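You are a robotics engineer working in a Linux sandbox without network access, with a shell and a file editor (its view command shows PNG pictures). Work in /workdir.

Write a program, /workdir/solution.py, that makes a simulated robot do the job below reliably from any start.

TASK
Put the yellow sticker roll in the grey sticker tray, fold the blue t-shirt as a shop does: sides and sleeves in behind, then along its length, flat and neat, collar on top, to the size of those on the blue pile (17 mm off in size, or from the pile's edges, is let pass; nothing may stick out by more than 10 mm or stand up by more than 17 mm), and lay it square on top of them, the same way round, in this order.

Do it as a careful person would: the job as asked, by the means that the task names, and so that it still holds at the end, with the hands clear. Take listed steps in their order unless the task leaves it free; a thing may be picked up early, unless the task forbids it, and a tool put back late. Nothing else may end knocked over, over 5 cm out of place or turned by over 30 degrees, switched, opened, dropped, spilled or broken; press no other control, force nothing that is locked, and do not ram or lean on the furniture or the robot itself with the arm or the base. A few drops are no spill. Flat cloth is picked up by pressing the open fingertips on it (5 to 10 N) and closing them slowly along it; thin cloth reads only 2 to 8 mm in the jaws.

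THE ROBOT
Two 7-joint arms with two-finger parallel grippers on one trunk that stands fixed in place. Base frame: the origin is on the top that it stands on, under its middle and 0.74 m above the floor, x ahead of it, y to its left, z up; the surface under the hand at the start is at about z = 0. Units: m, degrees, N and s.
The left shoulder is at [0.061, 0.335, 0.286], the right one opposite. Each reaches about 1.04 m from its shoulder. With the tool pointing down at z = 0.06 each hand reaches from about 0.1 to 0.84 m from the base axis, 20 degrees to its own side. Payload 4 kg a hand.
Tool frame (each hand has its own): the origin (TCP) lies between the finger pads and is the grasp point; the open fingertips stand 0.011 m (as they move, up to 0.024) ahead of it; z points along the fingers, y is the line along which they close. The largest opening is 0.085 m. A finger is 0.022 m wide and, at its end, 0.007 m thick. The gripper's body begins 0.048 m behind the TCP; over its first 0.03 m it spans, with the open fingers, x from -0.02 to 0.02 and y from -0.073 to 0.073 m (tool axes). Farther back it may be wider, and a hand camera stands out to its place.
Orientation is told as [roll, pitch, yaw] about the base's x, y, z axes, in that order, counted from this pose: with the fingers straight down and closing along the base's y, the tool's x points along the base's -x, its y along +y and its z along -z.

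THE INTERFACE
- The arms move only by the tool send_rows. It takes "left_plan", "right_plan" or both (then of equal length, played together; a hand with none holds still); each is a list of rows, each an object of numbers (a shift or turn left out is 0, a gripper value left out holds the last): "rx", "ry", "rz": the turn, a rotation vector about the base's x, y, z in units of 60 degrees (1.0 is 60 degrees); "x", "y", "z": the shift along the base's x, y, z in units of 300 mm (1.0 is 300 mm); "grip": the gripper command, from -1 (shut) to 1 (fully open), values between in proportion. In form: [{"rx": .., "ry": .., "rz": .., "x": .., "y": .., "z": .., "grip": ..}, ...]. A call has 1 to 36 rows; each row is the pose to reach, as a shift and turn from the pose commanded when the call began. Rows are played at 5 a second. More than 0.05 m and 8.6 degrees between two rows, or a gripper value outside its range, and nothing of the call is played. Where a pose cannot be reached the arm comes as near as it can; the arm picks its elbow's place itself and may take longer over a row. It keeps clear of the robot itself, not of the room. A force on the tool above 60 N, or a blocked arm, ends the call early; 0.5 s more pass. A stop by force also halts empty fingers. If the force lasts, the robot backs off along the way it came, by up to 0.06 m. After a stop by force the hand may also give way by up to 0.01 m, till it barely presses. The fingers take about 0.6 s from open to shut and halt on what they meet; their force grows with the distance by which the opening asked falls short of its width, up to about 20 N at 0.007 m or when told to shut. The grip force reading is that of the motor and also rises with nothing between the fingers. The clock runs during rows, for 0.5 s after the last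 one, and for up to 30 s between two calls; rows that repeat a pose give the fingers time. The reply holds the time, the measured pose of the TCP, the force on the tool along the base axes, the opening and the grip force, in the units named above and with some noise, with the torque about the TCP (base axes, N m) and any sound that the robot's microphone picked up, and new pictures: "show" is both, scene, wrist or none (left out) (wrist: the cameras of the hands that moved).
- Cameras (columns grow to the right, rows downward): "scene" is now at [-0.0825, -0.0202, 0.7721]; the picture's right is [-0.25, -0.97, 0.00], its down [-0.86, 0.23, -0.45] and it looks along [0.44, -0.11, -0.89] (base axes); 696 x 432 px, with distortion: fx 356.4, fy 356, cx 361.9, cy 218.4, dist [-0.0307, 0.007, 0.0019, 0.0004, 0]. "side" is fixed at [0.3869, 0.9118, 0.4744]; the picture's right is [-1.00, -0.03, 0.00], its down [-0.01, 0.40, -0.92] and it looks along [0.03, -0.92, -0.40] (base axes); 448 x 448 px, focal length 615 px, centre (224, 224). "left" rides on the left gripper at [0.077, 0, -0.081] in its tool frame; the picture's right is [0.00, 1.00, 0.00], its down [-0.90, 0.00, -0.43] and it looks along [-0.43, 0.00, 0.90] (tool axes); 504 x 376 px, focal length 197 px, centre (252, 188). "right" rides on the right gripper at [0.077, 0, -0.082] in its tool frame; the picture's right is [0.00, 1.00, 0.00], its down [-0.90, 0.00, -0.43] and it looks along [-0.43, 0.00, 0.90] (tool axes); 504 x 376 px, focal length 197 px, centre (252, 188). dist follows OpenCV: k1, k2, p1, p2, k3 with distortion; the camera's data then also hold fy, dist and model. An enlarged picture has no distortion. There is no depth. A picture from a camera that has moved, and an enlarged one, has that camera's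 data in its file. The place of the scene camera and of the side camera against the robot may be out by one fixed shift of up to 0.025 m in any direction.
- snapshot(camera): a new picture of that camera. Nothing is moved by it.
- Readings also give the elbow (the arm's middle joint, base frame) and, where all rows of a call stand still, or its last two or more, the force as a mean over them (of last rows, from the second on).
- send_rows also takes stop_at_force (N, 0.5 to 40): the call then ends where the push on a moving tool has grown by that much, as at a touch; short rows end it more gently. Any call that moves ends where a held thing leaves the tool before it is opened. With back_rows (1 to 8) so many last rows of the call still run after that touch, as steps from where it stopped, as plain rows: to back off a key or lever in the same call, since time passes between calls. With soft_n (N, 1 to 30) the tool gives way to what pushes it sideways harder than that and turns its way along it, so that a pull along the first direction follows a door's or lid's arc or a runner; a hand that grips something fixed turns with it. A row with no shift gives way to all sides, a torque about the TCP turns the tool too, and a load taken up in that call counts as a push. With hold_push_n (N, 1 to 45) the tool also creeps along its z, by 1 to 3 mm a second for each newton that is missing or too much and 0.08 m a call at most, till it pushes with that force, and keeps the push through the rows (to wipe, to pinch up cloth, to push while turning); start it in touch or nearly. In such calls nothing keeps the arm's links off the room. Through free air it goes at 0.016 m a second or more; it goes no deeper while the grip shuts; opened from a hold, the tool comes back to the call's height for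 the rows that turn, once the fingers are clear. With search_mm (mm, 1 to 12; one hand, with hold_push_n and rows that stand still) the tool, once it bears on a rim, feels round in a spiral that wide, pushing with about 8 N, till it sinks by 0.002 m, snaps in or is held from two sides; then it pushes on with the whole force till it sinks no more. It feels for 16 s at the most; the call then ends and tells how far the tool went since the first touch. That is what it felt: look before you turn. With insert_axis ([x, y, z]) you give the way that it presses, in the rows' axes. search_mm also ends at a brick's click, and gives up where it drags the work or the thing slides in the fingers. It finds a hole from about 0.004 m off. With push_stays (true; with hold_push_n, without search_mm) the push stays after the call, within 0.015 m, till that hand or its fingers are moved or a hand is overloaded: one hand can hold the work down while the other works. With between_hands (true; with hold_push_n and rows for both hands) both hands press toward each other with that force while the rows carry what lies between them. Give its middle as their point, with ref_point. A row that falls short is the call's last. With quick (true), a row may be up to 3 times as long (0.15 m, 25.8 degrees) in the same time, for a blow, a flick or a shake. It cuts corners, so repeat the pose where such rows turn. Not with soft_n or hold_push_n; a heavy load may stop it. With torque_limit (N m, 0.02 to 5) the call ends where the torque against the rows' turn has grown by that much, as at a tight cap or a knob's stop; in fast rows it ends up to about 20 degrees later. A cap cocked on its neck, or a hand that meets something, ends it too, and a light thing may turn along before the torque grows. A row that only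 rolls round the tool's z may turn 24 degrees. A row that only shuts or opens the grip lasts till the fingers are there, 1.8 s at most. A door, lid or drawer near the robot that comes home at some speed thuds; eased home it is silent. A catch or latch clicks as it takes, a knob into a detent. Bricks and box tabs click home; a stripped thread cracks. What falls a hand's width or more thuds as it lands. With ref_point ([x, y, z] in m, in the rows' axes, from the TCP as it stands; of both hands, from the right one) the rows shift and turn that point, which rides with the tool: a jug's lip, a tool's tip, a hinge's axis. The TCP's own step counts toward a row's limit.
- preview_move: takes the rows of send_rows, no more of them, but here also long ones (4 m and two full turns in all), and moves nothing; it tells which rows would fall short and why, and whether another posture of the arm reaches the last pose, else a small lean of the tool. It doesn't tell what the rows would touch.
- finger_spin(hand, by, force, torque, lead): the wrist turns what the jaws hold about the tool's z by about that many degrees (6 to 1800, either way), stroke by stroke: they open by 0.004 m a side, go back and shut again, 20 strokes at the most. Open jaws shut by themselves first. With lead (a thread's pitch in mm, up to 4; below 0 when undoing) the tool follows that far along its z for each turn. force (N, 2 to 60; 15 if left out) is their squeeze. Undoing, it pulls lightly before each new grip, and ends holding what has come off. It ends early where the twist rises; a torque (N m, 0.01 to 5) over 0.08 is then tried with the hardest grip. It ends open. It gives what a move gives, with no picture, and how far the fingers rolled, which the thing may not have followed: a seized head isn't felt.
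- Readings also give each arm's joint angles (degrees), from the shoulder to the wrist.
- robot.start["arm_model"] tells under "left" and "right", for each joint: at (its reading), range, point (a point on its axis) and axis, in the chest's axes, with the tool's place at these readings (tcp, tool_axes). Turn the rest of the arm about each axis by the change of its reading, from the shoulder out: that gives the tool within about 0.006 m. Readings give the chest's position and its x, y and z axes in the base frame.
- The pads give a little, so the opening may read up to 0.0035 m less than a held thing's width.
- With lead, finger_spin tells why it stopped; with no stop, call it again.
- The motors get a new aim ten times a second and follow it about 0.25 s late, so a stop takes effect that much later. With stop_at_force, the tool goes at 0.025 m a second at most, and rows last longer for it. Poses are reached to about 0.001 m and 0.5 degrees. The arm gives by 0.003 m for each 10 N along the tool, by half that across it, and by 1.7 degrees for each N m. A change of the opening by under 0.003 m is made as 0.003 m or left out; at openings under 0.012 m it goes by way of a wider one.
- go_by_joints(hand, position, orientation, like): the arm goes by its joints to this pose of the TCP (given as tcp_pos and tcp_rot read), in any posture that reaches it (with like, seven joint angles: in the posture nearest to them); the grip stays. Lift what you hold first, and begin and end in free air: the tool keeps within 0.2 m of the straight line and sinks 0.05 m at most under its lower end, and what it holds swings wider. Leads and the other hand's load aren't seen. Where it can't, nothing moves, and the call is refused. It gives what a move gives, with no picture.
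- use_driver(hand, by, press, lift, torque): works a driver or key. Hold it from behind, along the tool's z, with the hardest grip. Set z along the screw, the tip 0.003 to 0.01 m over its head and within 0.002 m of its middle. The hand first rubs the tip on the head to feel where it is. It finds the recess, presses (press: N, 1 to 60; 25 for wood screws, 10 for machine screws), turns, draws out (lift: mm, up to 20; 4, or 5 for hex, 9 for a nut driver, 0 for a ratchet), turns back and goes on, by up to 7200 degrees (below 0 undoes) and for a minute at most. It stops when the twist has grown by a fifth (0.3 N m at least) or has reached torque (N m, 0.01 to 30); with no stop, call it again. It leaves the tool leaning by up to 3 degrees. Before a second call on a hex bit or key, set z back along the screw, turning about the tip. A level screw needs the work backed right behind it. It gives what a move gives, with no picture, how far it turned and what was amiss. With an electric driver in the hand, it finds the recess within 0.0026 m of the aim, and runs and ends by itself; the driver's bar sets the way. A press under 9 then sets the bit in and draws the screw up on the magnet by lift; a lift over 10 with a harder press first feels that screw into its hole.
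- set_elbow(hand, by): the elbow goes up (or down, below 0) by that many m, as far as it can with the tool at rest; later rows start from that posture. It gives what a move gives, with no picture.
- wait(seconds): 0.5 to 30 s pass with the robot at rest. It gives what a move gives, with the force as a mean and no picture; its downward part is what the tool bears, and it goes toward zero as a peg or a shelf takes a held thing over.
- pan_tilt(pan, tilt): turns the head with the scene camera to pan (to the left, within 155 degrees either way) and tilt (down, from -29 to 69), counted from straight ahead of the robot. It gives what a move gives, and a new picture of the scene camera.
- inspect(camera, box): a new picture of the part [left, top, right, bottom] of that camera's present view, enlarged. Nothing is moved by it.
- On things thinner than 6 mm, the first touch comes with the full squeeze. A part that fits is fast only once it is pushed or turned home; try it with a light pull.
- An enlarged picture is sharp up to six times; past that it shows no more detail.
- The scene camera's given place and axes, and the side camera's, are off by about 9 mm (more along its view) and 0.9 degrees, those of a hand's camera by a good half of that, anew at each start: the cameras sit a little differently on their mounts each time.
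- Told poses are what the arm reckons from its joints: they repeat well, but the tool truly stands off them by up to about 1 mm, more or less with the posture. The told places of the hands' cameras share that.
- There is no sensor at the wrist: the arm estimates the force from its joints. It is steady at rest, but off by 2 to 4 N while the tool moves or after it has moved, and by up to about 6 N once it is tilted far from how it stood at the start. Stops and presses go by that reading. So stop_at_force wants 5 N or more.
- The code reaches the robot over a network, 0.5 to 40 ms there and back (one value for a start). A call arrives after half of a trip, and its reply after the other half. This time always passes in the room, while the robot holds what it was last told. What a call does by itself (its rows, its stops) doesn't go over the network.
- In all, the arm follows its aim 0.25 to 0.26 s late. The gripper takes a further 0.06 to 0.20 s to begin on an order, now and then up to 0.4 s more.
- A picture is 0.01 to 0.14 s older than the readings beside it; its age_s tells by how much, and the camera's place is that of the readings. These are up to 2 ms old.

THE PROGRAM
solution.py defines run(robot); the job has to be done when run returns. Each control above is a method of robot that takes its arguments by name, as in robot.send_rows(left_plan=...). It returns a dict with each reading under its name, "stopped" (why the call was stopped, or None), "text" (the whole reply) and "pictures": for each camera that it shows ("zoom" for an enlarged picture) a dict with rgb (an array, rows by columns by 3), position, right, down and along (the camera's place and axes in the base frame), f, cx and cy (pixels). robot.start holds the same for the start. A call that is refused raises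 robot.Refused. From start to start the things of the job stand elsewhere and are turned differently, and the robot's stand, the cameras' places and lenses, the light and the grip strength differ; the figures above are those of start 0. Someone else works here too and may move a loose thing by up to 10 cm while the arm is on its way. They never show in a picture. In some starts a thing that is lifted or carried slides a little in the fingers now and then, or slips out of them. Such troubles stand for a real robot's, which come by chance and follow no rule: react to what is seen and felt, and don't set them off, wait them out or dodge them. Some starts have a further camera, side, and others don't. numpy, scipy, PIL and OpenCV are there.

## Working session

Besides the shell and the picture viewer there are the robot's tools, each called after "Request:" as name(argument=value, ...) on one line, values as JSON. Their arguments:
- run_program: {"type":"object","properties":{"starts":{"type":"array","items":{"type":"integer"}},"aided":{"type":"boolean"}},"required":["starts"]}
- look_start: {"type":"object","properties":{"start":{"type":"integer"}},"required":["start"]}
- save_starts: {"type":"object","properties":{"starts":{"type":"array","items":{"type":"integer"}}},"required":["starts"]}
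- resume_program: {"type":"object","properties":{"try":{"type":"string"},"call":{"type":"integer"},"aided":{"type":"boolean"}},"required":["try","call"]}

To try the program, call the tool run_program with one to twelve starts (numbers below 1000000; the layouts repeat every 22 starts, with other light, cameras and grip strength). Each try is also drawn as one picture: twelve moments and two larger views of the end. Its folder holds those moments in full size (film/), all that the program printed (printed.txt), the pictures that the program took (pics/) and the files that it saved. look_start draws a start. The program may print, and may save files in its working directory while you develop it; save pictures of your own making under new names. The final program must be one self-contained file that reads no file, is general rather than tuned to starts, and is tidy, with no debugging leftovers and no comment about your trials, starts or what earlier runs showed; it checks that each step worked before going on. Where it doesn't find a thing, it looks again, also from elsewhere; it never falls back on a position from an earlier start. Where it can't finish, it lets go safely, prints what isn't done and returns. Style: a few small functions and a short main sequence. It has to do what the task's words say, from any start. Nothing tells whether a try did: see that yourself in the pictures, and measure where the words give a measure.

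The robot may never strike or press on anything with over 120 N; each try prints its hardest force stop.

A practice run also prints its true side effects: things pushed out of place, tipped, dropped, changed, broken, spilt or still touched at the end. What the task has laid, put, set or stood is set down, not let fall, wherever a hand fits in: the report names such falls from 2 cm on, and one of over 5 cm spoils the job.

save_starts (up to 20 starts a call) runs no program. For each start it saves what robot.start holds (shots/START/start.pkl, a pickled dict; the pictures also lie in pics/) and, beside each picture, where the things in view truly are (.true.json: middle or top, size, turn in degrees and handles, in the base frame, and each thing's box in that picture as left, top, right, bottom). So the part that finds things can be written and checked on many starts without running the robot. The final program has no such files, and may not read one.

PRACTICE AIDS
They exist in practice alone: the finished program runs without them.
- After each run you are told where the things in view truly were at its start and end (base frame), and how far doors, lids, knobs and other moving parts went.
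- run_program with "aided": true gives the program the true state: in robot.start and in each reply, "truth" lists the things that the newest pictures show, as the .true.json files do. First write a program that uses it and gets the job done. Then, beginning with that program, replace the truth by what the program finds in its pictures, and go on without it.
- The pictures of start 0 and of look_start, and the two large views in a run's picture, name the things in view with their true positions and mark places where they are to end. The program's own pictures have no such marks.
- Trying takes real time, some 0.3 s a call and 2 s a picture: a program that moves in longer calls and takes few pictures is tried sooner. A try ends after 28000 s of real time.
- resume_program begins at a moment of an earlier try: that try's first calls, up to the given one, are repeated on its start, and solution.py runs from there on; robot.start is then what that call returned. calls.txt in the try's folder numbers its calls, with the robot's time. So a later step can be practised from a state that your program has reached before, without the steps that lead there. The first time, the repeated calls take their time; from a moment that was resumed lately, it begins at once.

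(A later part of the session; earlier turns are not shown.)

Request:
run_program(starts=[122,123,124,125,126,127,128,129,130,131,132,133], aided=true)

```text
start 122: the program ran to its end; ended at 230 s after 107 calls; force stops 0; side effects: none; picture: runs/034_start122/film.png
truly, at the start (base frame, m): yellow sticker roll middle [0.466, 0.261, 0.054], turned 88.0 degrees; day tray top [0.164, 0.213, 0.004], turned 92.0 degrees; blue t-shirt middle [0.371, -0.131, 0.002], its own corners (two of the hem, then the upper outer ends) [[0.598, 0.042, 0.002], [0.607, -0.291, 0.002], [0.263, -0.386, 0.003], [0.249, 0.118, 0.003]], the middle of its top edge [0.168, -0.136, 0.002], 100% lying open; folded blue t-shirt middle [0.439, 0.256, 0.031], turned 89.0 degrees; folded blue t-shirt middle [0.441, 0.266, 0.01], turned 87.0 degrees; grey sticker tray middle [0.164, 0.213, 0.011], turned 92.0 degrees; pliers middle [0.22, 0.588, 0.068], turned 170.0 degrees
truly, at the end (base frame, m): yellow sticker roll middle [0.162, 0.211, 0.016], turned 48.0 degrees; day tray top [0.164, 0.213, 0.004], turned 92.0 degrees; blue t-shirt middle [0.452, 0.255, 0.052], its own corners (two of the hem, then the upper outer ends) [[0.361, 0.24, 0.049], [0.362, 0.293, 0.051], [0.41, 0.213, 0.052], [0.431, 0.308, 0.056]], the middle of its top edge [0.341, 0.255, 0.043], 27% lying open; folded blue t-shirt middle [0.44, 0.256, 0.031], turned 89.0 degrees; folded blue t-shirt middle [0.441, 0.266, 0.01], turned 87.0 degrees; grey sticker tray middle [0.164, 0.213, 0.011], turned 92.0 degrees

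start 123: the program ran to its end; ended at 240 s after 107 calls; force stops 0; side effects: none; picture: runs/034_start123/film.png
truly, at the start (base frame, m): yellow sticker roll middle [0.472, 0.183, 0.054], turned 83.0 degrees; day tray top [0.201, 0.229, 0.004], turned 56.0 degrees; blue t-shirt middle [0.332, -0.202, 0.002], its own corners (two of the hem, then the upper outer ends) [[0.549, -0.017, 0.002], [0.576, -0.348, 0.002], [0.238, -0.462, 0.003], [0.197, 0.041, 0.003]], the middle of its top edge [0.13, -0.218, 0.002], 100% lying open; folded blue t-shirt middle [0.445, 0.181, 0.031], turned 84.0 degrees; folded blue t-shirt middle [0.447, 0.195, 0.01], turned 81.0 degrees; grey sticker tray middle [0.201, 0.229, 0.011], turned 56.0 degrees; pliers middle [0.22, 0.538, 0.068], turned 170.0 degrees
truly, at the end (base frame, m): yellow sticker roll middle [0.21, 0.222, 0.016], turned 69.0 degrees; day tray top [0.201, 0.229, 0.004], turned 56.0 degrees; blue t-shirt middle [0.458, 0.182, 0.052], its own corners (two of the hem, then the upper outer ends) [[0.367, 0.168, 0.053], [0.373, 0.223, 0.05], [0.414, 0.143, 0.054], [0.444, 0.23, 0.054]], the middle of its top edge [0.346, 0.19, 0.043], 27% lying open; folded blue t-shirt middle [0.444, 0.181, 0.031], turned 84.0 degrees; folded blue t-shirt middle [0.447, 0.195, 0.01], turned 81.0 degrees; grey sticker tray middle [0.201, 0.229, 0.011], turned 56.0 degrees

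start 124: the program ran to its end; ended at 238 s after 107 calls; force stops 0; side effects: none; picture: runs/034_start124/film.png
truly, at the start (base frame, m): yellow sticker roll middle [0.532, 0.209, 0.054], turned 99.0 degrees; day tray top [0.187, 0.202, 0.004], turned 88.0 degrees; blue t-shirt middle [0.383, -0.181, 0.002], its own corners (two of the hem, then the upper outer ends) [[0.615, -0.015, 0.002], [0.614, -0.348, 0.002], [0.267, -0.433, 0.003], [0.269, 0.072, 0.003]], the middle of its top edge [0.18, -0.18, 0.002], 100% lying open; folded blue t-shirt middle [0.507, 0.2, 0.031], turned 100.0 degrees; folded blue t-shirt middle [0.505, 0.202, 0.01], turned 97.0 degrees; grey sticker tray middle [0.187, 0.202, 0.011], turned 88.0 degrees; pliers middle [0.27, 0.538, 0.068], turned 170.0 degrees
truly, at the end (base frame, m): yellow sticker roll middle [0.187, 0.205, 0.016], turned 68.0 degrees; day tray top [0.187, 0.203, 0.004], turned 88.0 degrees; blue t-shirt middle [0.521, 0.201, 0.051], its own corners (two of the hem, then the upper outer ends) [[0.428, 0.149, 0.052], [0.432, 0.22, 0.053], [0.493, 0.149, 0.052], [0.485, 0.239, 0.057]], the middle of its top edge [0.412, 0.184, 0.045], 28% lying open; folded blue t-shirt middle [0.507, 0.2, 0.031], turned 100.0 degrees; folded blue t-shirt middle [0.505, 0.202, 0.01], turned 97.0 degrees

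start 125: the program ran to its end; ended at 236 s after 107 calls; force stops 0; side effects: none; picture: runs/034_start125/film.png
truly, at the start (base frame, m): yellow sticker roll middle [0.478, 0.268, 0.054], turned 93.0 degrees; day tray top [0.239, 0.23, 0.004], turned 89.0 degrees; blue t-shirt middle [0.361, -0.143, 0.002], its own corners (two of the hem, then the upper outer ends) [[0.576, 0.043, 0.002], [0.607, -0.288, 0.002], [0.271, -0.404, 0.005], [0.224, 0.097, 0.003]], the middle of its top edge [0.159, -0.162, 0.002], 100% lying open; folded blue t-shirt middle [0.452, 0.261, 0.031], turned 94.0 degrees; folded blue t-shirt middle [0.45, 0.268, 0.01], turned 92.0 degrees; grey sticker tray middle [0.239, 0.23, 0.011], turned 89.0 degrees; pliers middle [0.22, 0.588, 0.068], turned 170.0 degrees
truly, at the end (base frame, m): yellow sticker roll middle [0.237, 0.231, 0.016], turned 73.0 degrees; day tray top [0.239, 0.23, 0.004], turned 89.0 degrees; blue t-shirt middle [0.464, 0.257, 0.052], its own corners (two of the hem, then the upper outer ends) [[0.361, 0.224, 0.05], [0.368, 0.274, 0.051], [0.437, 0.198, 0.053], [0.445, 0.3, 0.055]], the middle of its top edge [0.353, 0.258, 0.043], 27% lying open; folded blue t-shirt middle [0.452, 0.261, 0.031], turned 94.0 degrees; folded blue t-shirt middle [0.45, 0.267, 0.01], turned 92.0 degrees; grey sticker tray middle [0.239, 0.23, 0.011], turned 89.0 degrees

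start 126: the program ran to its end; ended at 231 s after 107 calls; force stops 0; side effects: none; picture: runs/034_start126/film.png
truly, at the start (base frame, m): yellow sticker roll middle [0.492, 0.276, 0.054], turned 87.0 degrees; day tray top [0.242, 0.299, 0.004], turned 93.0 degrees; blue t-shirt middle [0.372, -0.153, 0.002], its own corners (two of the hem, then the upper outer ends) [[0.601, 0.016, 0.002], [0.606, -0.316, 0.002], [0.26, -0.407, 0.003], [0.255, 0.098, 0.004]], the middle of its top edge [0.169, -0.155, 0.002], 100% lying open; folded blue t-shirt middle [0.465, 0.272, 0.031], turned 89.0 degrees; folded blue t-shirt middle [0.467, 0.282, 0.01], turned 86.0 degrees; grey sticker tray middle [0.242, 0.299, 0.011], turned 93.0 degrees; pliers middle [0.22, 0.588, 0.068], turned 170.0 degrees
truly, at the end (base frame, m): yellow sticker roll middle [0.242, 0.299, 0.016], turned 85.0 degrees; day tray top [0.242, 0.299, 0.004], turned 93.0 degrees; blue t-shirt middle [0.479, 0.271, 0.052], its own corners (two of the hem, then the upper outer ends) [[0.384, 0.247, 0.052], [0.388, 0.305, 0.051], [0.442, 0.227, 0.053], [0.449, 0.325, 0.055]], the middle of its top edge [0.368, 0.268, 0.043], 27% lying open; folded blue t-shirt middle [0.465, 0.272, 0.031], turned 89.0 degrees; folded blue t-shirt middle [0.467, 0.282, 0.01], turned 86.0 degrees; grey sticker tray middle [0.242, 0.299, 0.011], turned 93.0 degrees

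start 127: the program ran to its end; ended at 233 s after 107 calls; force stops 0; side effects: none; picture: runs/034_start127/film.png
truly, at the start (base frame, m): yellow sticker roll middle [0.516, 0.202, 0.054], turned 93.0 degrees; day tray top [0.185, 0.144, 0.004], turned 99.0 degrees; blue t-shirt middle [0.383, -0.196, 0.002], its own corners (two of the hem, then the upper outer ends) [[0.601, -0.012, 0.002], [0.627, -0.344, 0.002], [0.288, -0.457, 0.003], [0.249, 0.046, 0.003]], the middle of its top edge [0.181, -0.212, 0.002], 100% lying open; folded blue t-shirt middle [0.491, 0.196, 0.031], turned 95.0 degrees; folded blue t-shirt middle [0.489, 0.201, 0.01], turned 92.0 degrees; grey sticker tray middle [0.185, 0.144, 0.011], turned 99.0 degrees
truly, at the end (base frame, m): yellow sticker roll middle [0.183, 0.145, 0.016], turned 52.0 degrees; day tray top [0.185, 0.144, 0.004], turned 99.0 degrees; blue t-shirt middle [0.499, 0.195, 0.052], its own corners (two of the hem, then the upper outer ends) [[0.402, 0.164, 0.053], [0.411, 0.223, 0.052], [0.481, 0.147, 0.052], [0.473, 0.24, 0.055]], the middle of its top edge [0.39, 0.186, 0.052], 27% lying open; folded blue t-shirt middle [0.491, 0.196, 0.031], turned 95.0 degrees; folded blue t-shirt middle [0.489, 0.201, 0.01], turned 92.0 degrees; grey sticker tray middle [0.185, 0.144, 0.011], turned 99.0 degrees

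start 128: the program ran to its end; ended at 233 s after 108 calls; force stops 0; side effects: none; picture: runs/034_start128/film.png
truly, at the start (base frame, m): yellow sticker roll middle [0.479, 0.265, 0.054], turned 93.0 degrees; day tray top [0.191, 0.307, 0.004], turned 92.0 degrees; blue t-shirt middle [0.331, -0.152, 0.002], its own corners (two of the hem, then the upper outer ends) [[0.551, 0.029, 0.002], [0.573, -0.303, 0.002], [0.234, -0.412, 0.003], [0.199, 0.092, 0.003]], the middle of its top edge [0.129, -0.166, 0.002], 100% lying open; folded blue t-shirt middle [0.453, 0.259, 0.031], turned 95.0 degrees; folded blue t-shirt middle [0.451, 0.264, 0.01], turned 92.0 degrees; pliers middle [0.22, 0.588, 0.068], turned 170.0 degrees; grey sticker tray middle [0.191, 0.307, 0.011], turned 92.0 degrees
truly, at the end (base frame, m): yellow sticker roll middle [0.186, 0.308, 0.016], turned 91.0 degrees; day tray top [0.191, 0.307, 0.004], turned 92.0 degrees; blue t-shirt middle [0.465, 0.261, 0.052], its own corners (two of the hem, then the upper outer ends) [[0.369, 0.228, 0.052], [0.378, 0.303, 0.054], [0.431, 0.212, 0.051], [0.442, 0.304, 0.058]], the middle of its top edge [0.355, 0.237, 0.047], 28% lying open; folded blue t-shirt middle [0.454, 0.258, 0.031], turned 95.0 degrees; folded blue t-shirt middle [0.451, 0.264, 0.01], turned 92.0 degrees; grey sticker tray middle [0.191, 0.307, 0.011], turned 92.0 degrees

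start 129: the program ran to its end; ended at 235 s after 108 calls; force stops 0; side effects: none; picture: runs/034_start129/film.png
truly, at the start (base frame, m): yellow sticker roll middle [0.47, 0.233, 0.054], turned 94.0 degrees; day tray top [0.1, 0.146, 0.004], turned 121.0 degrees; blue t-shirt middle [0.336, -0.173, 0.002], its own corners (two of the hem, then the upper outer ends) [[0.563, 0.0, 0.002], [0.572, -0.333, 0.002], [0.228, -0.429, 0.003], [0.214, 0.076, 0.003]], the middle of its top edge [0.133, -0.179, 0.002], 100% lying open; folded blue t-shirt middle [0.444, 0.226, 0.031], turned 96.0 degrees; folded blue t-shirt middle [0.442, 0.231, 0.01], turned 93.0 degrees; pliers middle [0.22, 0.538, 0.068], turned 170.0 degrees
truly, at the end (base frame, m): yellow sticker roll middle [0.096, 0.147, 0.016], turned 28.0 degrees; day tray top [0.098, 0.146, 0.004], turned 121.0 degrees; blue t-shirt middle [0.455, 0.228, 0.052], its own corners (two of the hem, then the upper outer ends) [[0.363, 0.193, 0.051], [0.361, 0.251, 0.051], [0.428, 0.174, 0.053], [0.419, 0.275, 0.056]], the middle of its top edge [0.346, 0.211, 0.044], 28% lying open; folded blue t-shirt middle [0.444, 0.226, 0.031], turned 96.0 degrees; folded blue t-shirt middle [0.442, 0.231, 0.01], turned 93.0 degrees

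start 130: the program ran to its end; ended at 234 s after 107 calls; force stops 0; side effects: none; picture: runs/034_start130/film.png
truly, at the start (base frame, m): yellow sticker roll middle [0.478, 0.238, 0.054], turned 95.0 degrees; day tray top [0.188, 0.313, 0.004], turned 98.0 degrees; blue t-shirt middle [0.362, -0.145, 0.002], its own corners (two of the hem, then the upper outer ends) [[0.586, 0.032, 0.002], [0.601, -0.301, 0.002], [0.259, -0.403, 0.003], [0.236, 0.102, 0.003]], the middle of its top edge [0.159, -0.154, 0.002], 100% lying open; folded blue t-shirt middle [0.452, 0.23, 0.031], turned 96.0 degrees; folded blue t-shirt middle [0.45, 0.235, 0.01], turned 94.0 degrees; grey sticker tray middle [0.188, 0.313, 0.011], turned 98.0 degrees; pliers middle [0.22, 0.588, 0.068], turned 170.0 degrees
truly, at the end (base frame, m): yellow sticker roll middle [0.183, 0.315, 0.016], turned 98.0 degrees; day tray top [0.188, 0.313, 0.004], turned 98.0 degrees; blue t-shirt middle [0.452, 0.229, 0.052], its own corners (two of the hem, then the upper outer ends) [[0.358, 0.186, 0.053], [0.347, 0.245, 0.048], [0.429, 0.173, 0.051], [0.43, 0.273, 0.055]], the middle of its top edge [0.346, 0.223, 0.046], 27% lying open; folded blue t-shirt middle [0.452, 0.231, 0.031], turned 96.0 degrees; folded blue t-shirt middle [0.45, 0.235, 0.01], turned 94.0 degrees; grey sticker tray middle [0.188, 0.313, 0.011], turned 98.0 degrees

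start 131: the program ran to its end; ended at 234 s after 107 calls; force stops 0; side effects: none; picture: runs/034_start131/film.png
truly, at the start (base frame, m): yellow sticker roll middle [0.528, 0.282, 0.054], turned 85.0 degrees; day tray top [0.241, 0.247, 0.004], turned 117.0 degrees; blue t-shirt middle [0.397, -0.128, 0.002], its own corners (two of the hem, then the upper outer ends) [[0.624, 0.045, 0.002], [0.633, -0.288, 0.002], [0.289, -0.384, 0.003], [0.275, 0.121, 0.003]], the middle of its top edge [0.194, -0.134, 0.002], 100% lying open; folded blue t-shirt middle [0.501, 0.279, 0.031], turned 86.0 degrees; folded blue t-shirt middle [0.503, 0.291, 0.01], turned 83.0 degrees; grey sticker tray middle [0.241, 0.247, 0.011], turned 117.0 degrees; pliers middle [0.27, 0.588, 0.068], turned 170.0 degrees
truly, at the end (base frame, m): yellow sticker roll middle [0.241, 0.243, 0.016], turned 69.0 degrees; day tray top [0.241, 0.247, 0.004], turned 117.0 degrees; blue t-shirt middle [0.519, 0.277, 0.051], its own corners (two of the hem, then the upper outer ends) [[0.421, 0.259, 0.051], [0.427, 0.324, 0.05], [0.48, 0.236, 0.051], [0.493, 0.333, 0.055]], the middle of its top edge [0.407, 0.279, 0.044], 29% lying open; folded blue t-shirt middle [0.501, 0.279, 0.031], turned 86.0 degrees; folded blue t-shirt middle [0.503, 0.291, 0.01], turned 83.0 degrees; grey sticker tray middle [0.241, 0.247, 0.011], turned 117.0 degrees

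start 132: the program ran to its end; ended at 234 s after 107 calls; force stops 0; side effects: none; picture: runs/034_start132/film.png
truly, at the start (base frame, m): yellow sticker roll middle [0.539, 0.253, 0.054], turned 94.0 degrees; day tray top [0.266, 0.289, 0.004], turned 103.0 degrees; blue t-shirt middle [0.389, -0.1, 0.002], its own corners (two of the hem, then the upper outer ends) [[0.62, 0.067, 0.002], [0.621, -0.266, 0.002], [0.274, -0.352, 0.003], [0.274, 0.153, 0.003]], the middle of its top edge [0.186, -0.1, 0.002], 100% lying open; folded blue t-shirt middle [0.513, 0.246, 0.031], turned 95.0 degrees; folded blue t-shirt middle [0.511, 0.251, 0.01], turned 93.0 degrees; grey sticker tray middle [0.266, 0.289, 0.011], turned 103.0 degrees; pliers middle [0.27, 0.588, 0.068], turned 170.0 degrees
truly, at the end (base frame, m): yellow sticker roll middle [0.267, 0.29, 0.016], turned 92.0 degrees; day tray top [0.266, 0.289, 0.004], turned 103.0 degrees; blue t-shirt middle [0.528, 0.248, 0.052], its own corners (two of the hem, then the upper outer ends) [[0.441, 0.218, 0.057], [0.437, 0.27, 0.05], [0.502, 0.205, 0.053], [0.497, 0.297, 0.055]], the middle of its top edge [0.418, 0.237, 0.043], 27% lying open; folded blue t-shirt middle [0.513, 0.246, 0.031], turned 95.0 degrees; folded blue t-shirt middle [0.511, 0.251, 0.01], turned 93.0 degrees; grey sticker tray middle [0.266, 0.289, 0.011], turned 103.0 degrees

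start 133: the program ran to its end; ended at 235 s after 107 calls; force stops 0; side effects: none; picture: runs/034_start133/film.png
truly, at the start (base frame, m): yellow sticker roll middle [0.475, 0.289, 0.054], turned 96.0 degrees; day tray top [0.227, 0.338, 0.004], turned 99.0 degrees; blue t-shirt middle [0.372, -0.134, 0.002], its own corners (two of the hem, then the upper outer ends) [[0.596, 0.042, 0.002], [0.61, -0.29, 0.002], [0.268, -0.391, 0.003], [0.246, 0.113, 0.003]], the middle of its top edge [0.169, -0.143, 0.002], 100% lying open; folded blue t-shirt middle [0.449, 0.281, 0.031], turned 98.0 degrees; folded blue t-shirt middle [0.447, 0.285, 0.01], turned 95.0 degrees; pliers middle [0.22, 0.588, 0.068], turned 170.0 degrees; grey sticker tray middle [0.227, 0.338, 0.011], turned 99.0 degrees; steel parts dish middle [0.24, 0.74, 0.081], turned 90.0 degrees
truly, at the end (base frame, m): yellow sticker roll middle [0.224, 0.341, 0.016], turned 105.0 degrees; day tray top [0.227, 0.338, 0.004], turned 99.0 degrees; blue t-shirt middle [0.468, 0.28, 0.052], its own corners (two of the hem, then the upper outer ends) [[0.382, 0.256, 0.05], [0.368, 0.309, 0.051], [0.442, 0.23, 0.051], [0.444, 0.332, 0.055]], the middle of its top edge [0.357, 0.271, 0.043], 27% lying open; folded blue t-shirt middle [0.449, 0.281, 0.031], turned 98.0 degrees; folded blue t-shirt middle [0.447, 0.285, 0.01], turned 95.0 degrees; grey sticker tray middle [0.227, 0.338, 0.011], turned 99.0 degrees
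```

```bash
cd /workdir; python3 dev/sm.py 034; python3 dev/t5.py 034; cat dev/ortho.py; python3 dev/ortho.py 034 122 123 124 125 126 127 128 129 130 131 132 133
```

```text
122  top 94>69 neck [1,-3] near [[12,-87],[12,94]] far [[208,-94],[211,89]] hem [21,21] | pileerr [0,1] 0.7 over [-5,1,3,3] | spun 174.4 [0.2329, 0.0932, 0.0034] elb (-0.32, 6)
123  top 81>70 neck [1,-1] near [[9,-85],[14,98]] far [[211,-85],[214,89]] hem [24,24] | pileerr [0,4] 0.2 over [-6,3,-2,4] | spun 174.4 [0.2345, 0.092, 0.0043] elb (-0.351, 1)
124  top 73>68 neck [3,1] near [[13,-95],[17,96]] far [[210,-97],[217,90]] hem [13,29] | pileerr [1,5] -0.4 over [-4,3,7,0] | spun 175.2 [0.2309, 0.0954, 0.0046] elb (-0.375, 1)
125  top 77>68 neck [1,4] near [[3,-85],[8,88]] far [[203,-94],[215,82]] hem [6,17] | pileerr [2,4] 0.2 over [0,0,7,-5] | spun 174.0 [0.2282, 0.0916, 0.005] elb (-0.319, 6)
126  top 78>70 neck [3,-6] near [[12,-94],[13,91]] far [[212,-89],[210,87]] hem [19,22] | pileerr [1,1] -0.3 over [-5,4,4,-2] | spun 175.5 [0.2288, 0.0926, 0.0052] elb (-0.319, 6)
127  top 76>68 neck [-2,-1] near [[6,-94],[11,95]] far [[196,-99],[212,84]] hem [8,22] | pileerr [1,3] -0.4 over [3,-3,8,-2] | spun 173.8 [0.2298, 0.0934, 0.0027] elb (-0.428, 1)
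128  top 74>69 neck [-1,-12] near [[10,-95],[8,90]] far [[209,-85],[210,90]] hem [12,28] | pileerr [-1,2] 0.1 over [-4,1,2,3] | spun 174.2 [0.23, 0.0926, 0.005] elb (-0.337, 31)
        !! stopped in row 2 (left hand): the held thing left the tool; the commanded pose is now the measured one
129  top 78>68 neck [0,-5] near [[10,-93],[12,93]] far [[204,-92],[208,92]] hem [15,20] | pileerr [0,2] -0.2 over [-4,0,4,-1] | spun 174.7 [0.2309, 0.0933, 0.0032] elb (-0.338, 31)
        !! stopped in row 2 (left hand): the held thing left the tool; the commanded pose is now the measured one
130  top 78>68 neck [-7,3] near [[-3,-90],[-6,90]] far [[194,-94],[193,93]] hem [1,-3] | pileerr [0,3] 0.0 over [6,-9,4,-3] | spun 174.9 [0.2286, 0.0929, 0.0027] elb (-0.319, 6)
131  top 77>68 neck [6,-7] near [[12,-90],[24,97]] far [[208,-96],[217,89]] hem [21,23] | pileerr [0,1] 0.6 over [-7,7,5,1] | spun 173.8 [0.2338, 0.0944, 0.0044] elb (-0.317, 6)
132  top 78>70 neck [4,-1] near [[9,-86],[15,95]] far [[207,-97],[209,89]] hem [25,26] | pileerr [1,2] 0.3 over [-6,5,5,4] | spun 174.9 [0.2321, 0.0934, 0.005] elb (-0.317, 6)
133  top 76>71 neck [7,3] near [[9,-83],[23,95]] far [[208,-103],[222,82]] hem [30,23] | pileerr [2,4] -0.3 over [-6,7,9,0] | spun 174.6 [0.2319, 0.092, 0.0056] elb (-0.319, 6)
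22 neck   0 far 209 hem  20 L 0.2329 neckerr -2 hemin [44, 41] top 0.043 w [9.3, 9.6] [8.4, 8.4] [8.1, 8.1] Fz [5.0, 8.0] [7.0, 8.0]
23 neck   1 far 212 hem  24 L 0.2345 neckerr -3 hemin [43, 45] top 0.043 w [9.1, 11.2] [8.3, 8.3] [8.1, 8.3] Fz [5.0, 12.0] [7.0, 12.0]
24 neck   2 far 212 hem  20 L 0.2309 neckerr -3 hemin [45, 40] top 0.042 w [8.1, 9.7] [7.3, 8.4] [7.3, 8.1] Fz [4.0, 5.0] [7.0, 10.0]
25 neck   0 far 207 hem   9 L 0.2282 neckerr -3 hemin [42, 37] top 0.042 w [8.5, 9.6] [7.0, 8.9] [6.7, 8.1] Fz [5.0, 8.0] [8.0, 10.0]
26 neck   1 far 209 hem  18 L 0.2288 neckerr -2 hemin [40, 35] top 0.042 w [8.1, 8.7] [7.5, 8.1] [7.2, 7.5] Fz [6.0, 8.0] [8.0, 12.0]
27 neck  -3 far 202 hem  13 L 0.2298 neckerr -1 hemin [42, 36] top 0.043 w [8.3, 13.5] [7.5, 8.3] [7.5, 8.1] Fz [4.0, 8.0] [8.0, 10.0]
28 neck   0 far 209 hem  20 L 0.23 neckerr 0 hemin [40, 42] top 0.044 w [7.6, 8.0] [7.1, 7.6] [6.9, 7.6] Fz [6.0, 8.0] [7.0, 9.0]
29 neck   0 far 205 hem  17 L 0.2309 neckerr -3 hemin [42, 38] top 0.043 w [8.1, 9.6] [7.7, 8.7] [7.7, 8.4] Fz [4.0, 6.0] [7.0, 12.0]
30 neck  -7 far 193 hem  -1 L 0.2286 neckerr -5 hemin [45, 30] top 0.042 w [8.0, 10.4] [7.2, 9.1] [7.2, 8.8] Fz [7.0, 9.0] [8.0, 10.0]
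31 neck   5 far 212 hem  21 L 0.2338 neckerr 0 hemin [44, 43] top 0.043 w [8.4, 9.9] [8.1, 8.7] [8.1, 8.4] Fz [6.0, 6.0] [5.0, 12.0]
32 neck   2 far 206 hem  24 L 0.2321 neckerr -3 hemin [43, 43] top 0.044 w [8.5, 9.2] [7.9, 7.9] [7.9, 7.9] Fz [6.0, 7.0] [10.0, 11.0]
33 neck   4 far 213 hem  24 L 0.2319 neckerr -2 hemin [46, 39] top 0.044 w [7.6, 8.8] [6.0, 7.2] [5.2, 6.8] Fz [5.0, 8.0] [7.0, 11.0]
#!/usr/bin/env python3
# ortho.py run starts...: last left zoom rectified on the level z=0.058 in the true pile's frame, with the pile's box
import cv2,glob,numpy as np,sys,json,re
run=sys.argv[1]; ims=[]
for s in sys.argv[2:]:
    d=f'/workdir/runs/{run}_start{s}'
    f=([f for f in sorted(glob.glob(d+'/pics/*zoom.png')) if json.load(open(f[:-4]+'.json'))['position'][2]>0.2] or sorted(glob.glob(d+'/pics/*_left.png')))[-1]
    c=json.load(open(f[:-4]+'.json')); im=cv2.imread(f)
    import pickle; J=pickle.load(open(d+'/job.pkl','rb')); e=J['error']['left']; pile=J['pile']
    from scipy.spatial.transform import Rotation as R
    A=np.array([c[k] for k in('right','down','along')]).T; p=np.array(c['position'])+A@e[:3]; A=A@R.from_rotvec(e[3:]).as_matrix()
    k=1500; U,V=np.meshgrid(np.arange(-0.04,0.24,1/k),np.arange(0.12,-0.12,-1/k)); ca,sa=np.cos(pile[2]),np.sin(pile[2])
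    P=np.stack([pile[0]+U*ca-V*sa,pile[1]+U*sa+V*ca,np.full_like(U,0.056)],-1); r=(P-p)@A
    px=(np.array([c['cx'],c['cy']])-0.5+c['f']*r[...,:2]/r[...,2:]).astype(np.float32)
    o=cv2.remap(im,px,None,cv2.INTER_CUBIC); o=np.clip(o*1.3,0,255).astype(np.uint8)
    q=lambda u,v:(int((u+0.04)*k),int((0.12-v)*k))
    cv2.rectangle(o,q(-0.015,0.0945),q(0.214,-0.0945),(0,255,255),1); cv2.putText(o,s,(5,20),0,0.7,(0,255,255),2); ims.append(o)
n=4 if len(ims)>6 else 3 if len(ims)!=4 else 2
while len(ims)%n: ims.append(np.zeros_like(ims[0]))
cv2.imwrite('/workdir/pics/o.png',np.vstack([np.hstack(ims[i:i+n]) for i in range(0,len(ims),n)]))
```

View /workdir/pics/o.png

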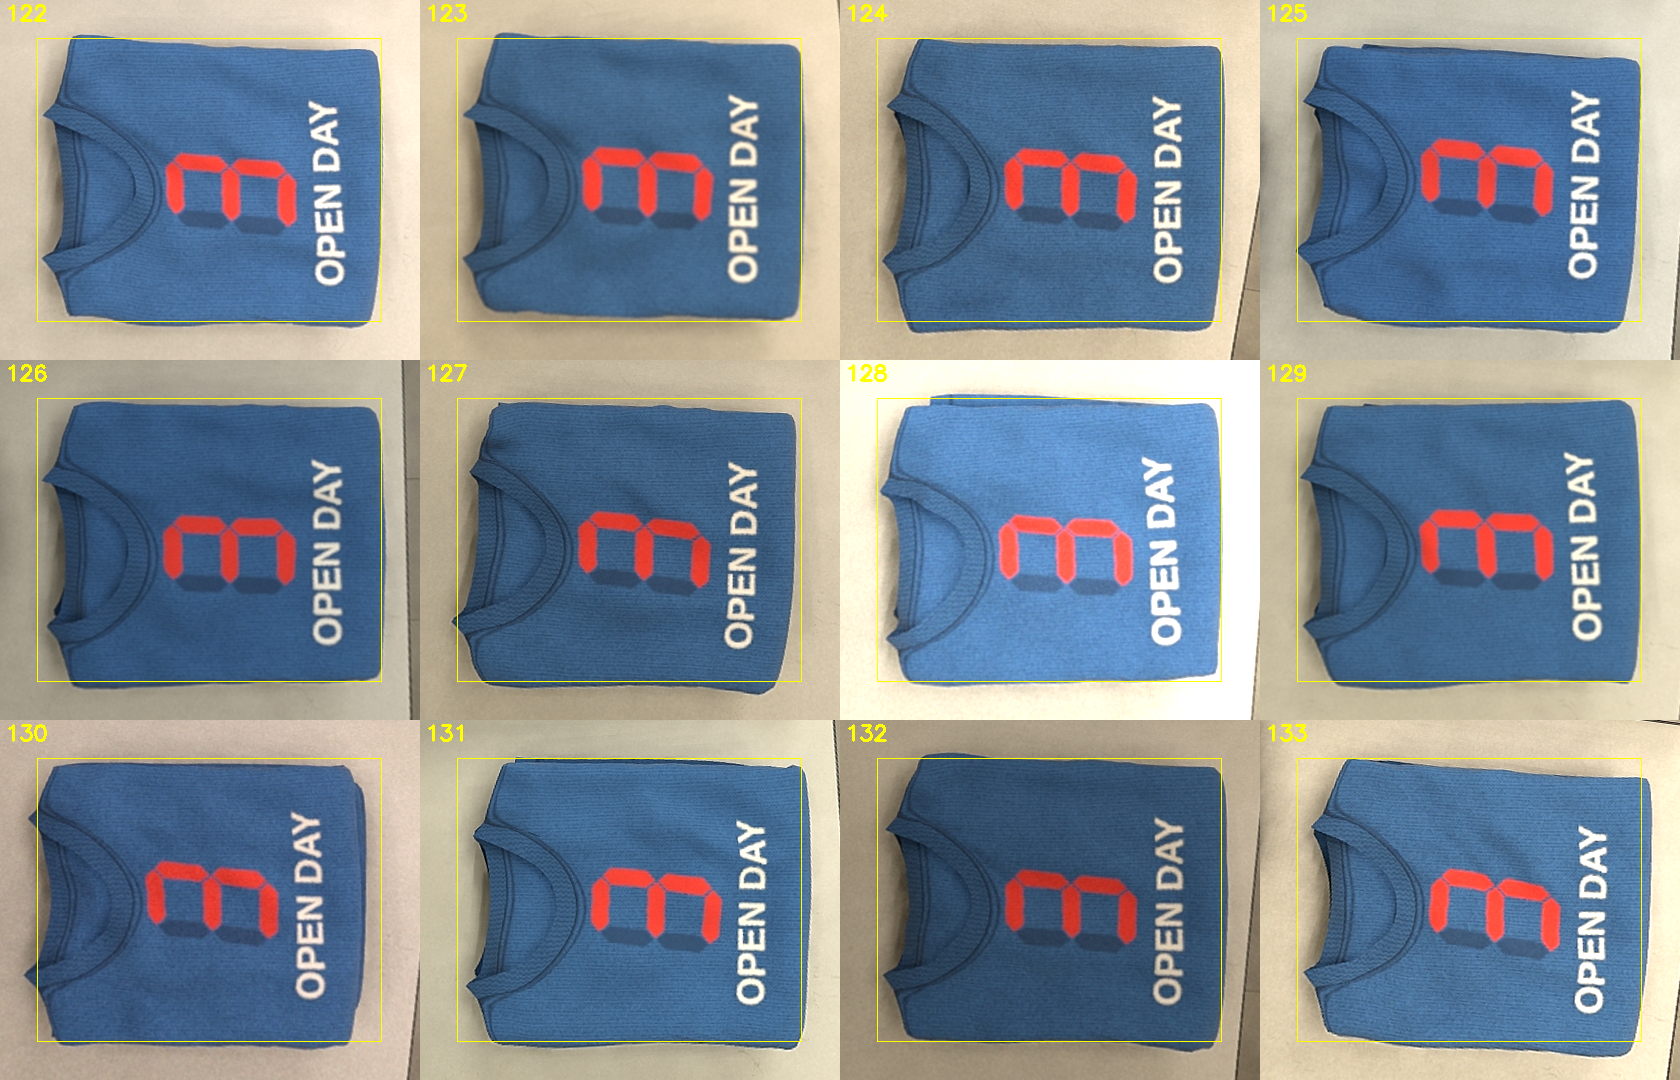

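```bash
cd /workdir; for s in 128 129; do grep -n -B6 -A4 'left the tool' runs/034_start$s/log.txt | cut -c1-190; echo; done; python3 dev/sm.py 025 | cut -c1-140; python3 dev/sm.py 026 | cut -c1-140
```

```text
80-  TRUTH top 0.039 neck [181,-31,2] corners [[185,51,4],[190,-131,9],[413,-129,12],[405,49,20]] hem [[218,-12,13],[228,-86,10]]
81->> spin
82-63 t=149.6 r [0.399, -0.27, 0.269] F=[-1.0, 0.0, -1.0] w=0.0848 J=[25, 7, 17, 106, -2, 66, -51]
83-64 t=153.4 l [0.299, -0.04, 0.021] F=[-0.0, 2.0, 8.0] w=0.0784 J=[54, 41, -3, 107, 4, 30, -152]
84-65 t=159.4 l [0.4, -0.062, 0.021] F=[-3.0, 0.0, 8.0] w=0.0784 J=[21, 60, -50, 89, 53, 56, 8]
85-66 t=160.3 l [0.4, -0.059, 0.088] F=[-1.0, 1.0, 0.0] w=0.0804 J=[19, 54, -55, 87, 48, 63, 12]
86:  !! stopped in row 2 (left hand): the held thing left the tool; the commanded pose is now the measured one
87-67 t=161.0 l [0.4, -0.06, 0.088] F=[-1.0, 1.0, 1.0] w=0.0804 J=[19, 54, -55, 87, 48, 63, 12]
88-68 t=166.7 l [0.42, 0.241, 0.27] F=[-1.0, -1.0, -0.0] w=0.0832 J=[-1, 11, -18, 101, 3, 67, -107]
89-69 t=168.7 r [0.407, -0.041, 0.329] F=[-1.0, 1.0, 0.0] w=0.0848 J=[62, 21, 34, 79, -11, 83, -118]
90-  SEEN SPUN [516,-77] 174.2 [0.23, 0.0926, 0.005]

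80-  TRUTH top 0.038 neck [180,-38,2] corners [[186,52,7],[187,-130,4],[412,-129,15],[399,56,20]] hem [[219,-13,9],[222,-75,9]]
81->> spin
82-63 t=153.2 r [0.4, -0.27, 0.27] F=[-0.0, 0.0, -0.0] w=0.0853 J=[17, 7, 8, 105, -1, 67, -53]
83-64 t=156.5 l [0.297, -0.04, 0.021] F=[-0.0, -2.0, 6.0] w=0.0803 J=[58, 41, 2, 107, -3, 30, -145]
84-65 t=162.4 l [0.4, -0.062, 0.021] F=[-1.0, -1.0, 5.0] w=0.0800 J=[23, 58, -46, 90, 49, 53, 11]
85-66 t=163.3 l [0.4, -0.061, 0.088] F=[0.0, -1.0, -1.0] w=0.0790 J=[20, 52, -51, 88, 44, 60, 14]
86:  !! stopped in row 2 (left hand): the held thing left the tool; the commanded pose is now the measured one
87-67 t=164.0 l [0.4, -0.06, 0.089] F=[1.0, -0.0, -1.0] w=0.0790 J=[21, 52, -50, 87, 44, 61, 14]
88-68 t=169.7 l [0.42, 0.24, 0.27] F=[-0.0, -2.0, -0.0] w=0.0853 J=[2, 11, -13, 100, 2, 67, -107]
89-69 t=172.4 r [0.408, -0.042, 0.329] F=[-1.0, -1.0, -0.0] w=0.0853 J=[59, 20, 29, 79, -10, 82, -119]
90-  SEEN SPUN [511,-75] 174.7 [0.2309, 0.0933, 0.0032]

88  top 74>69 neck [2,-6] near [[13,-93],[7,85]] far [[214,-91],[207,93]] hem [26,25] | pileerr [0,1] 0.9 over [-2,2,3,-3] | spun 175.2 [0.2
89  top 74>68 neck [-6,0] near [[5,-86],[-2,87]] far [[211,-85],[197,98]] hem [19,18] | pileerr [1,4] -0.6 over [5,-2,0,1] | spun 175.2 [0.2
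90  top 72>69 neck [-2,4] near [[10,-93],[3,87]] far [[212,-92],[210,85]] hem [16,16] | pileerr [-1,3] 0.0 over [0,0,2,-2] | spun 174.4 [0.2
91  top 77>67 neck [-13,-7] near [[-1,-94],[-3,89]] far [[189,-85],[191,93]] hem [8,4] | pileerr [0,1] 0.6 over [6,-10,0,5] | spun 175.5 [0.
92  top 76>72 neck [-5,2] near [[1,-85],[8,89]] far [[195,-92],[209,87]] hem [16,12] | pileerr [0,2] 0.2 over [1,-1,3,-1] | spun 175.3 [0.23
        !! stopped in row 2 (left hand): the held thing left the tool; the commanded pose is now the measured one
93  top 76>71 neck [-6,3] near [[8,-89],[1,89]] far [[211,-88],[203,96]] hem [18,19] | pileerr [2,4] -0.1 over [2,0,4,-1] | spun 174.2 [0.23
94  top 76>71 neck [0,-7] near [[7,-89],[15,91]] far [[205,-95],[214,81]] hem [9,14] | pileerr [1,2] 0.2 over [-2,1,4,-4] | spun 174.1 [0.22
95  top 76>68 neck [-1,0] near [[10,-92],[8,94]] far [[204,-88],[207,99]] hem [11,15] | pileerr [1,2] 0.3 over [-3,-3,-2,3] | spun 175.0 [0.
96  top 77>69 neck [0,-9] near [[9,-94],[11,93]] far [[209,-93],[201,92]] hem [15,18] | pileerr [0,3] 0.0 over [-4,-2,2,-3] | spun 177.2 [0.
        !! stopped in row 2 (left hand): the held thing left the tool; the commanded pose is now the measured one
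97  top 78>69 neck [-12,1] near [[3,-94],[-1,92]] far [[201,-92],[196,94]] hem [0,2] | pileerr [1,3] -0.7 over [9,-10,2,-2] | spun 174.7 [0.
98  top 74>68 neck [0,-4] near [[8,-92],[10,91]] far [[206,-90],[210,93]] hem [8,14] | pileerr [0,1] -0.1 over [-1,-1,1,0] | spun 175.7 [0.2
99  top 76>68 neck [-11,-9] near [[6,-94],[-7,85]] far [[201,-88],[195,97]] hem [13,14] | pileerr [-3,3] 0.1 over [8,-6,4,-1] | spun 174.3 [
110  top 84>71 neck [0,-1] near [[13,-95],[6,90]] far [[204,-88],[205,96]] hem [21,20] | pileerr [0,1] 0.6 over [-1,-3,3,1] | spun 174.9 [0.
        !! stopped in row 2 (left hand): the held thing left the tool; the commanded pose is now the measured one
111  top 74>68 neck [1,-3] near [[11,-91],[7,92]] far [[212,-88],[212,98]] hem [31,21] | pileerr [1,4] -0.4 over [-1,4,4,5] | spun 174.5 [0.
        !! stopped in row 2 (left hand): the held thing left the tool; the commanded pose is now the measured one
112  top 74>68 neck [2,2] near [[9,-94],[26,103]] far [[204,-102],[217,84]] hem [15,24] | pileerr [0,2] 0.3 over [-3,7,10,9] | spun 175.2 [0
113  top 81>69 neck [-1,0] near [[11,-92],[5,87]] far [[211,-89],[209,96]] hem [28,24] | pileerr [2,1] 0.6 over [1,3,2,-1] | spun 174.3 [0.2
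        !! stopped in row 2 (left hand): the held thing left the tool; the commanded pose is now the measured one
114  top 78>70 neck [5,-1] near [[16,-92],[16,96]] far [[205,-89],[216,91]] hem [28,32] | pileerr [1,1] 0.5 over [-9,10,3,4] | spun 174.6 [0
115  top 77>68 neck [0,-1] near [[10,-88],[11,96]] far [[206,-88],[209,96]] hem [21,25] | pileerr [1,2] 0.3 over [-3,4,2,5] | spun 175.4 [0.
116  top 80>68 neck [-2,-4] near [[9,-92],[2,86]] far [[214,-87],[208,97]] hem [22,22] | pileerr [-2,2] 0.3 over [1,3,4,5] | spun 175.0 [0.2
117  top 76>69 neck [-2,-1] near [[12,-95],[4,91]] far [[213,-90],[195,97]] hem [10,16] | pileerr [0,1] 0.1 over [0,-3,6,0] | spun 176.2 [0.
118  top 72>68 neck [0,-3] near [[15,-93],[10,97]] far [[212,-90],[213,94]] hem [23,25] | pileerr [1,3] -0.0 over [-3,6,4,5] | spun 174.5 [0
119  top 75>69 neck [3,-8] near [[11,-95],[13,94]] far [[206,-97],[211,89]] hem [26,18] | pileerr [2,2] -0.3 over [-5,4,9,0] | spun 176.0 [0
120  top 78>68 neck [-2,-3] near [[12,-96],[6,91]] far [[204,-88],[204,98]] hem [10,20] | pileerr [0,3] -0.4 over [-1,0,5,2] | spun 174.2 [0
121  top 76>69 neck [4,-4] near [[16,-88],[11,87]] far [[210,-85],[213,97]] hem [31,31] | pileerr [1,3] 0.2 over [-7,8,1,3] | spun 173.9 [0.
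```

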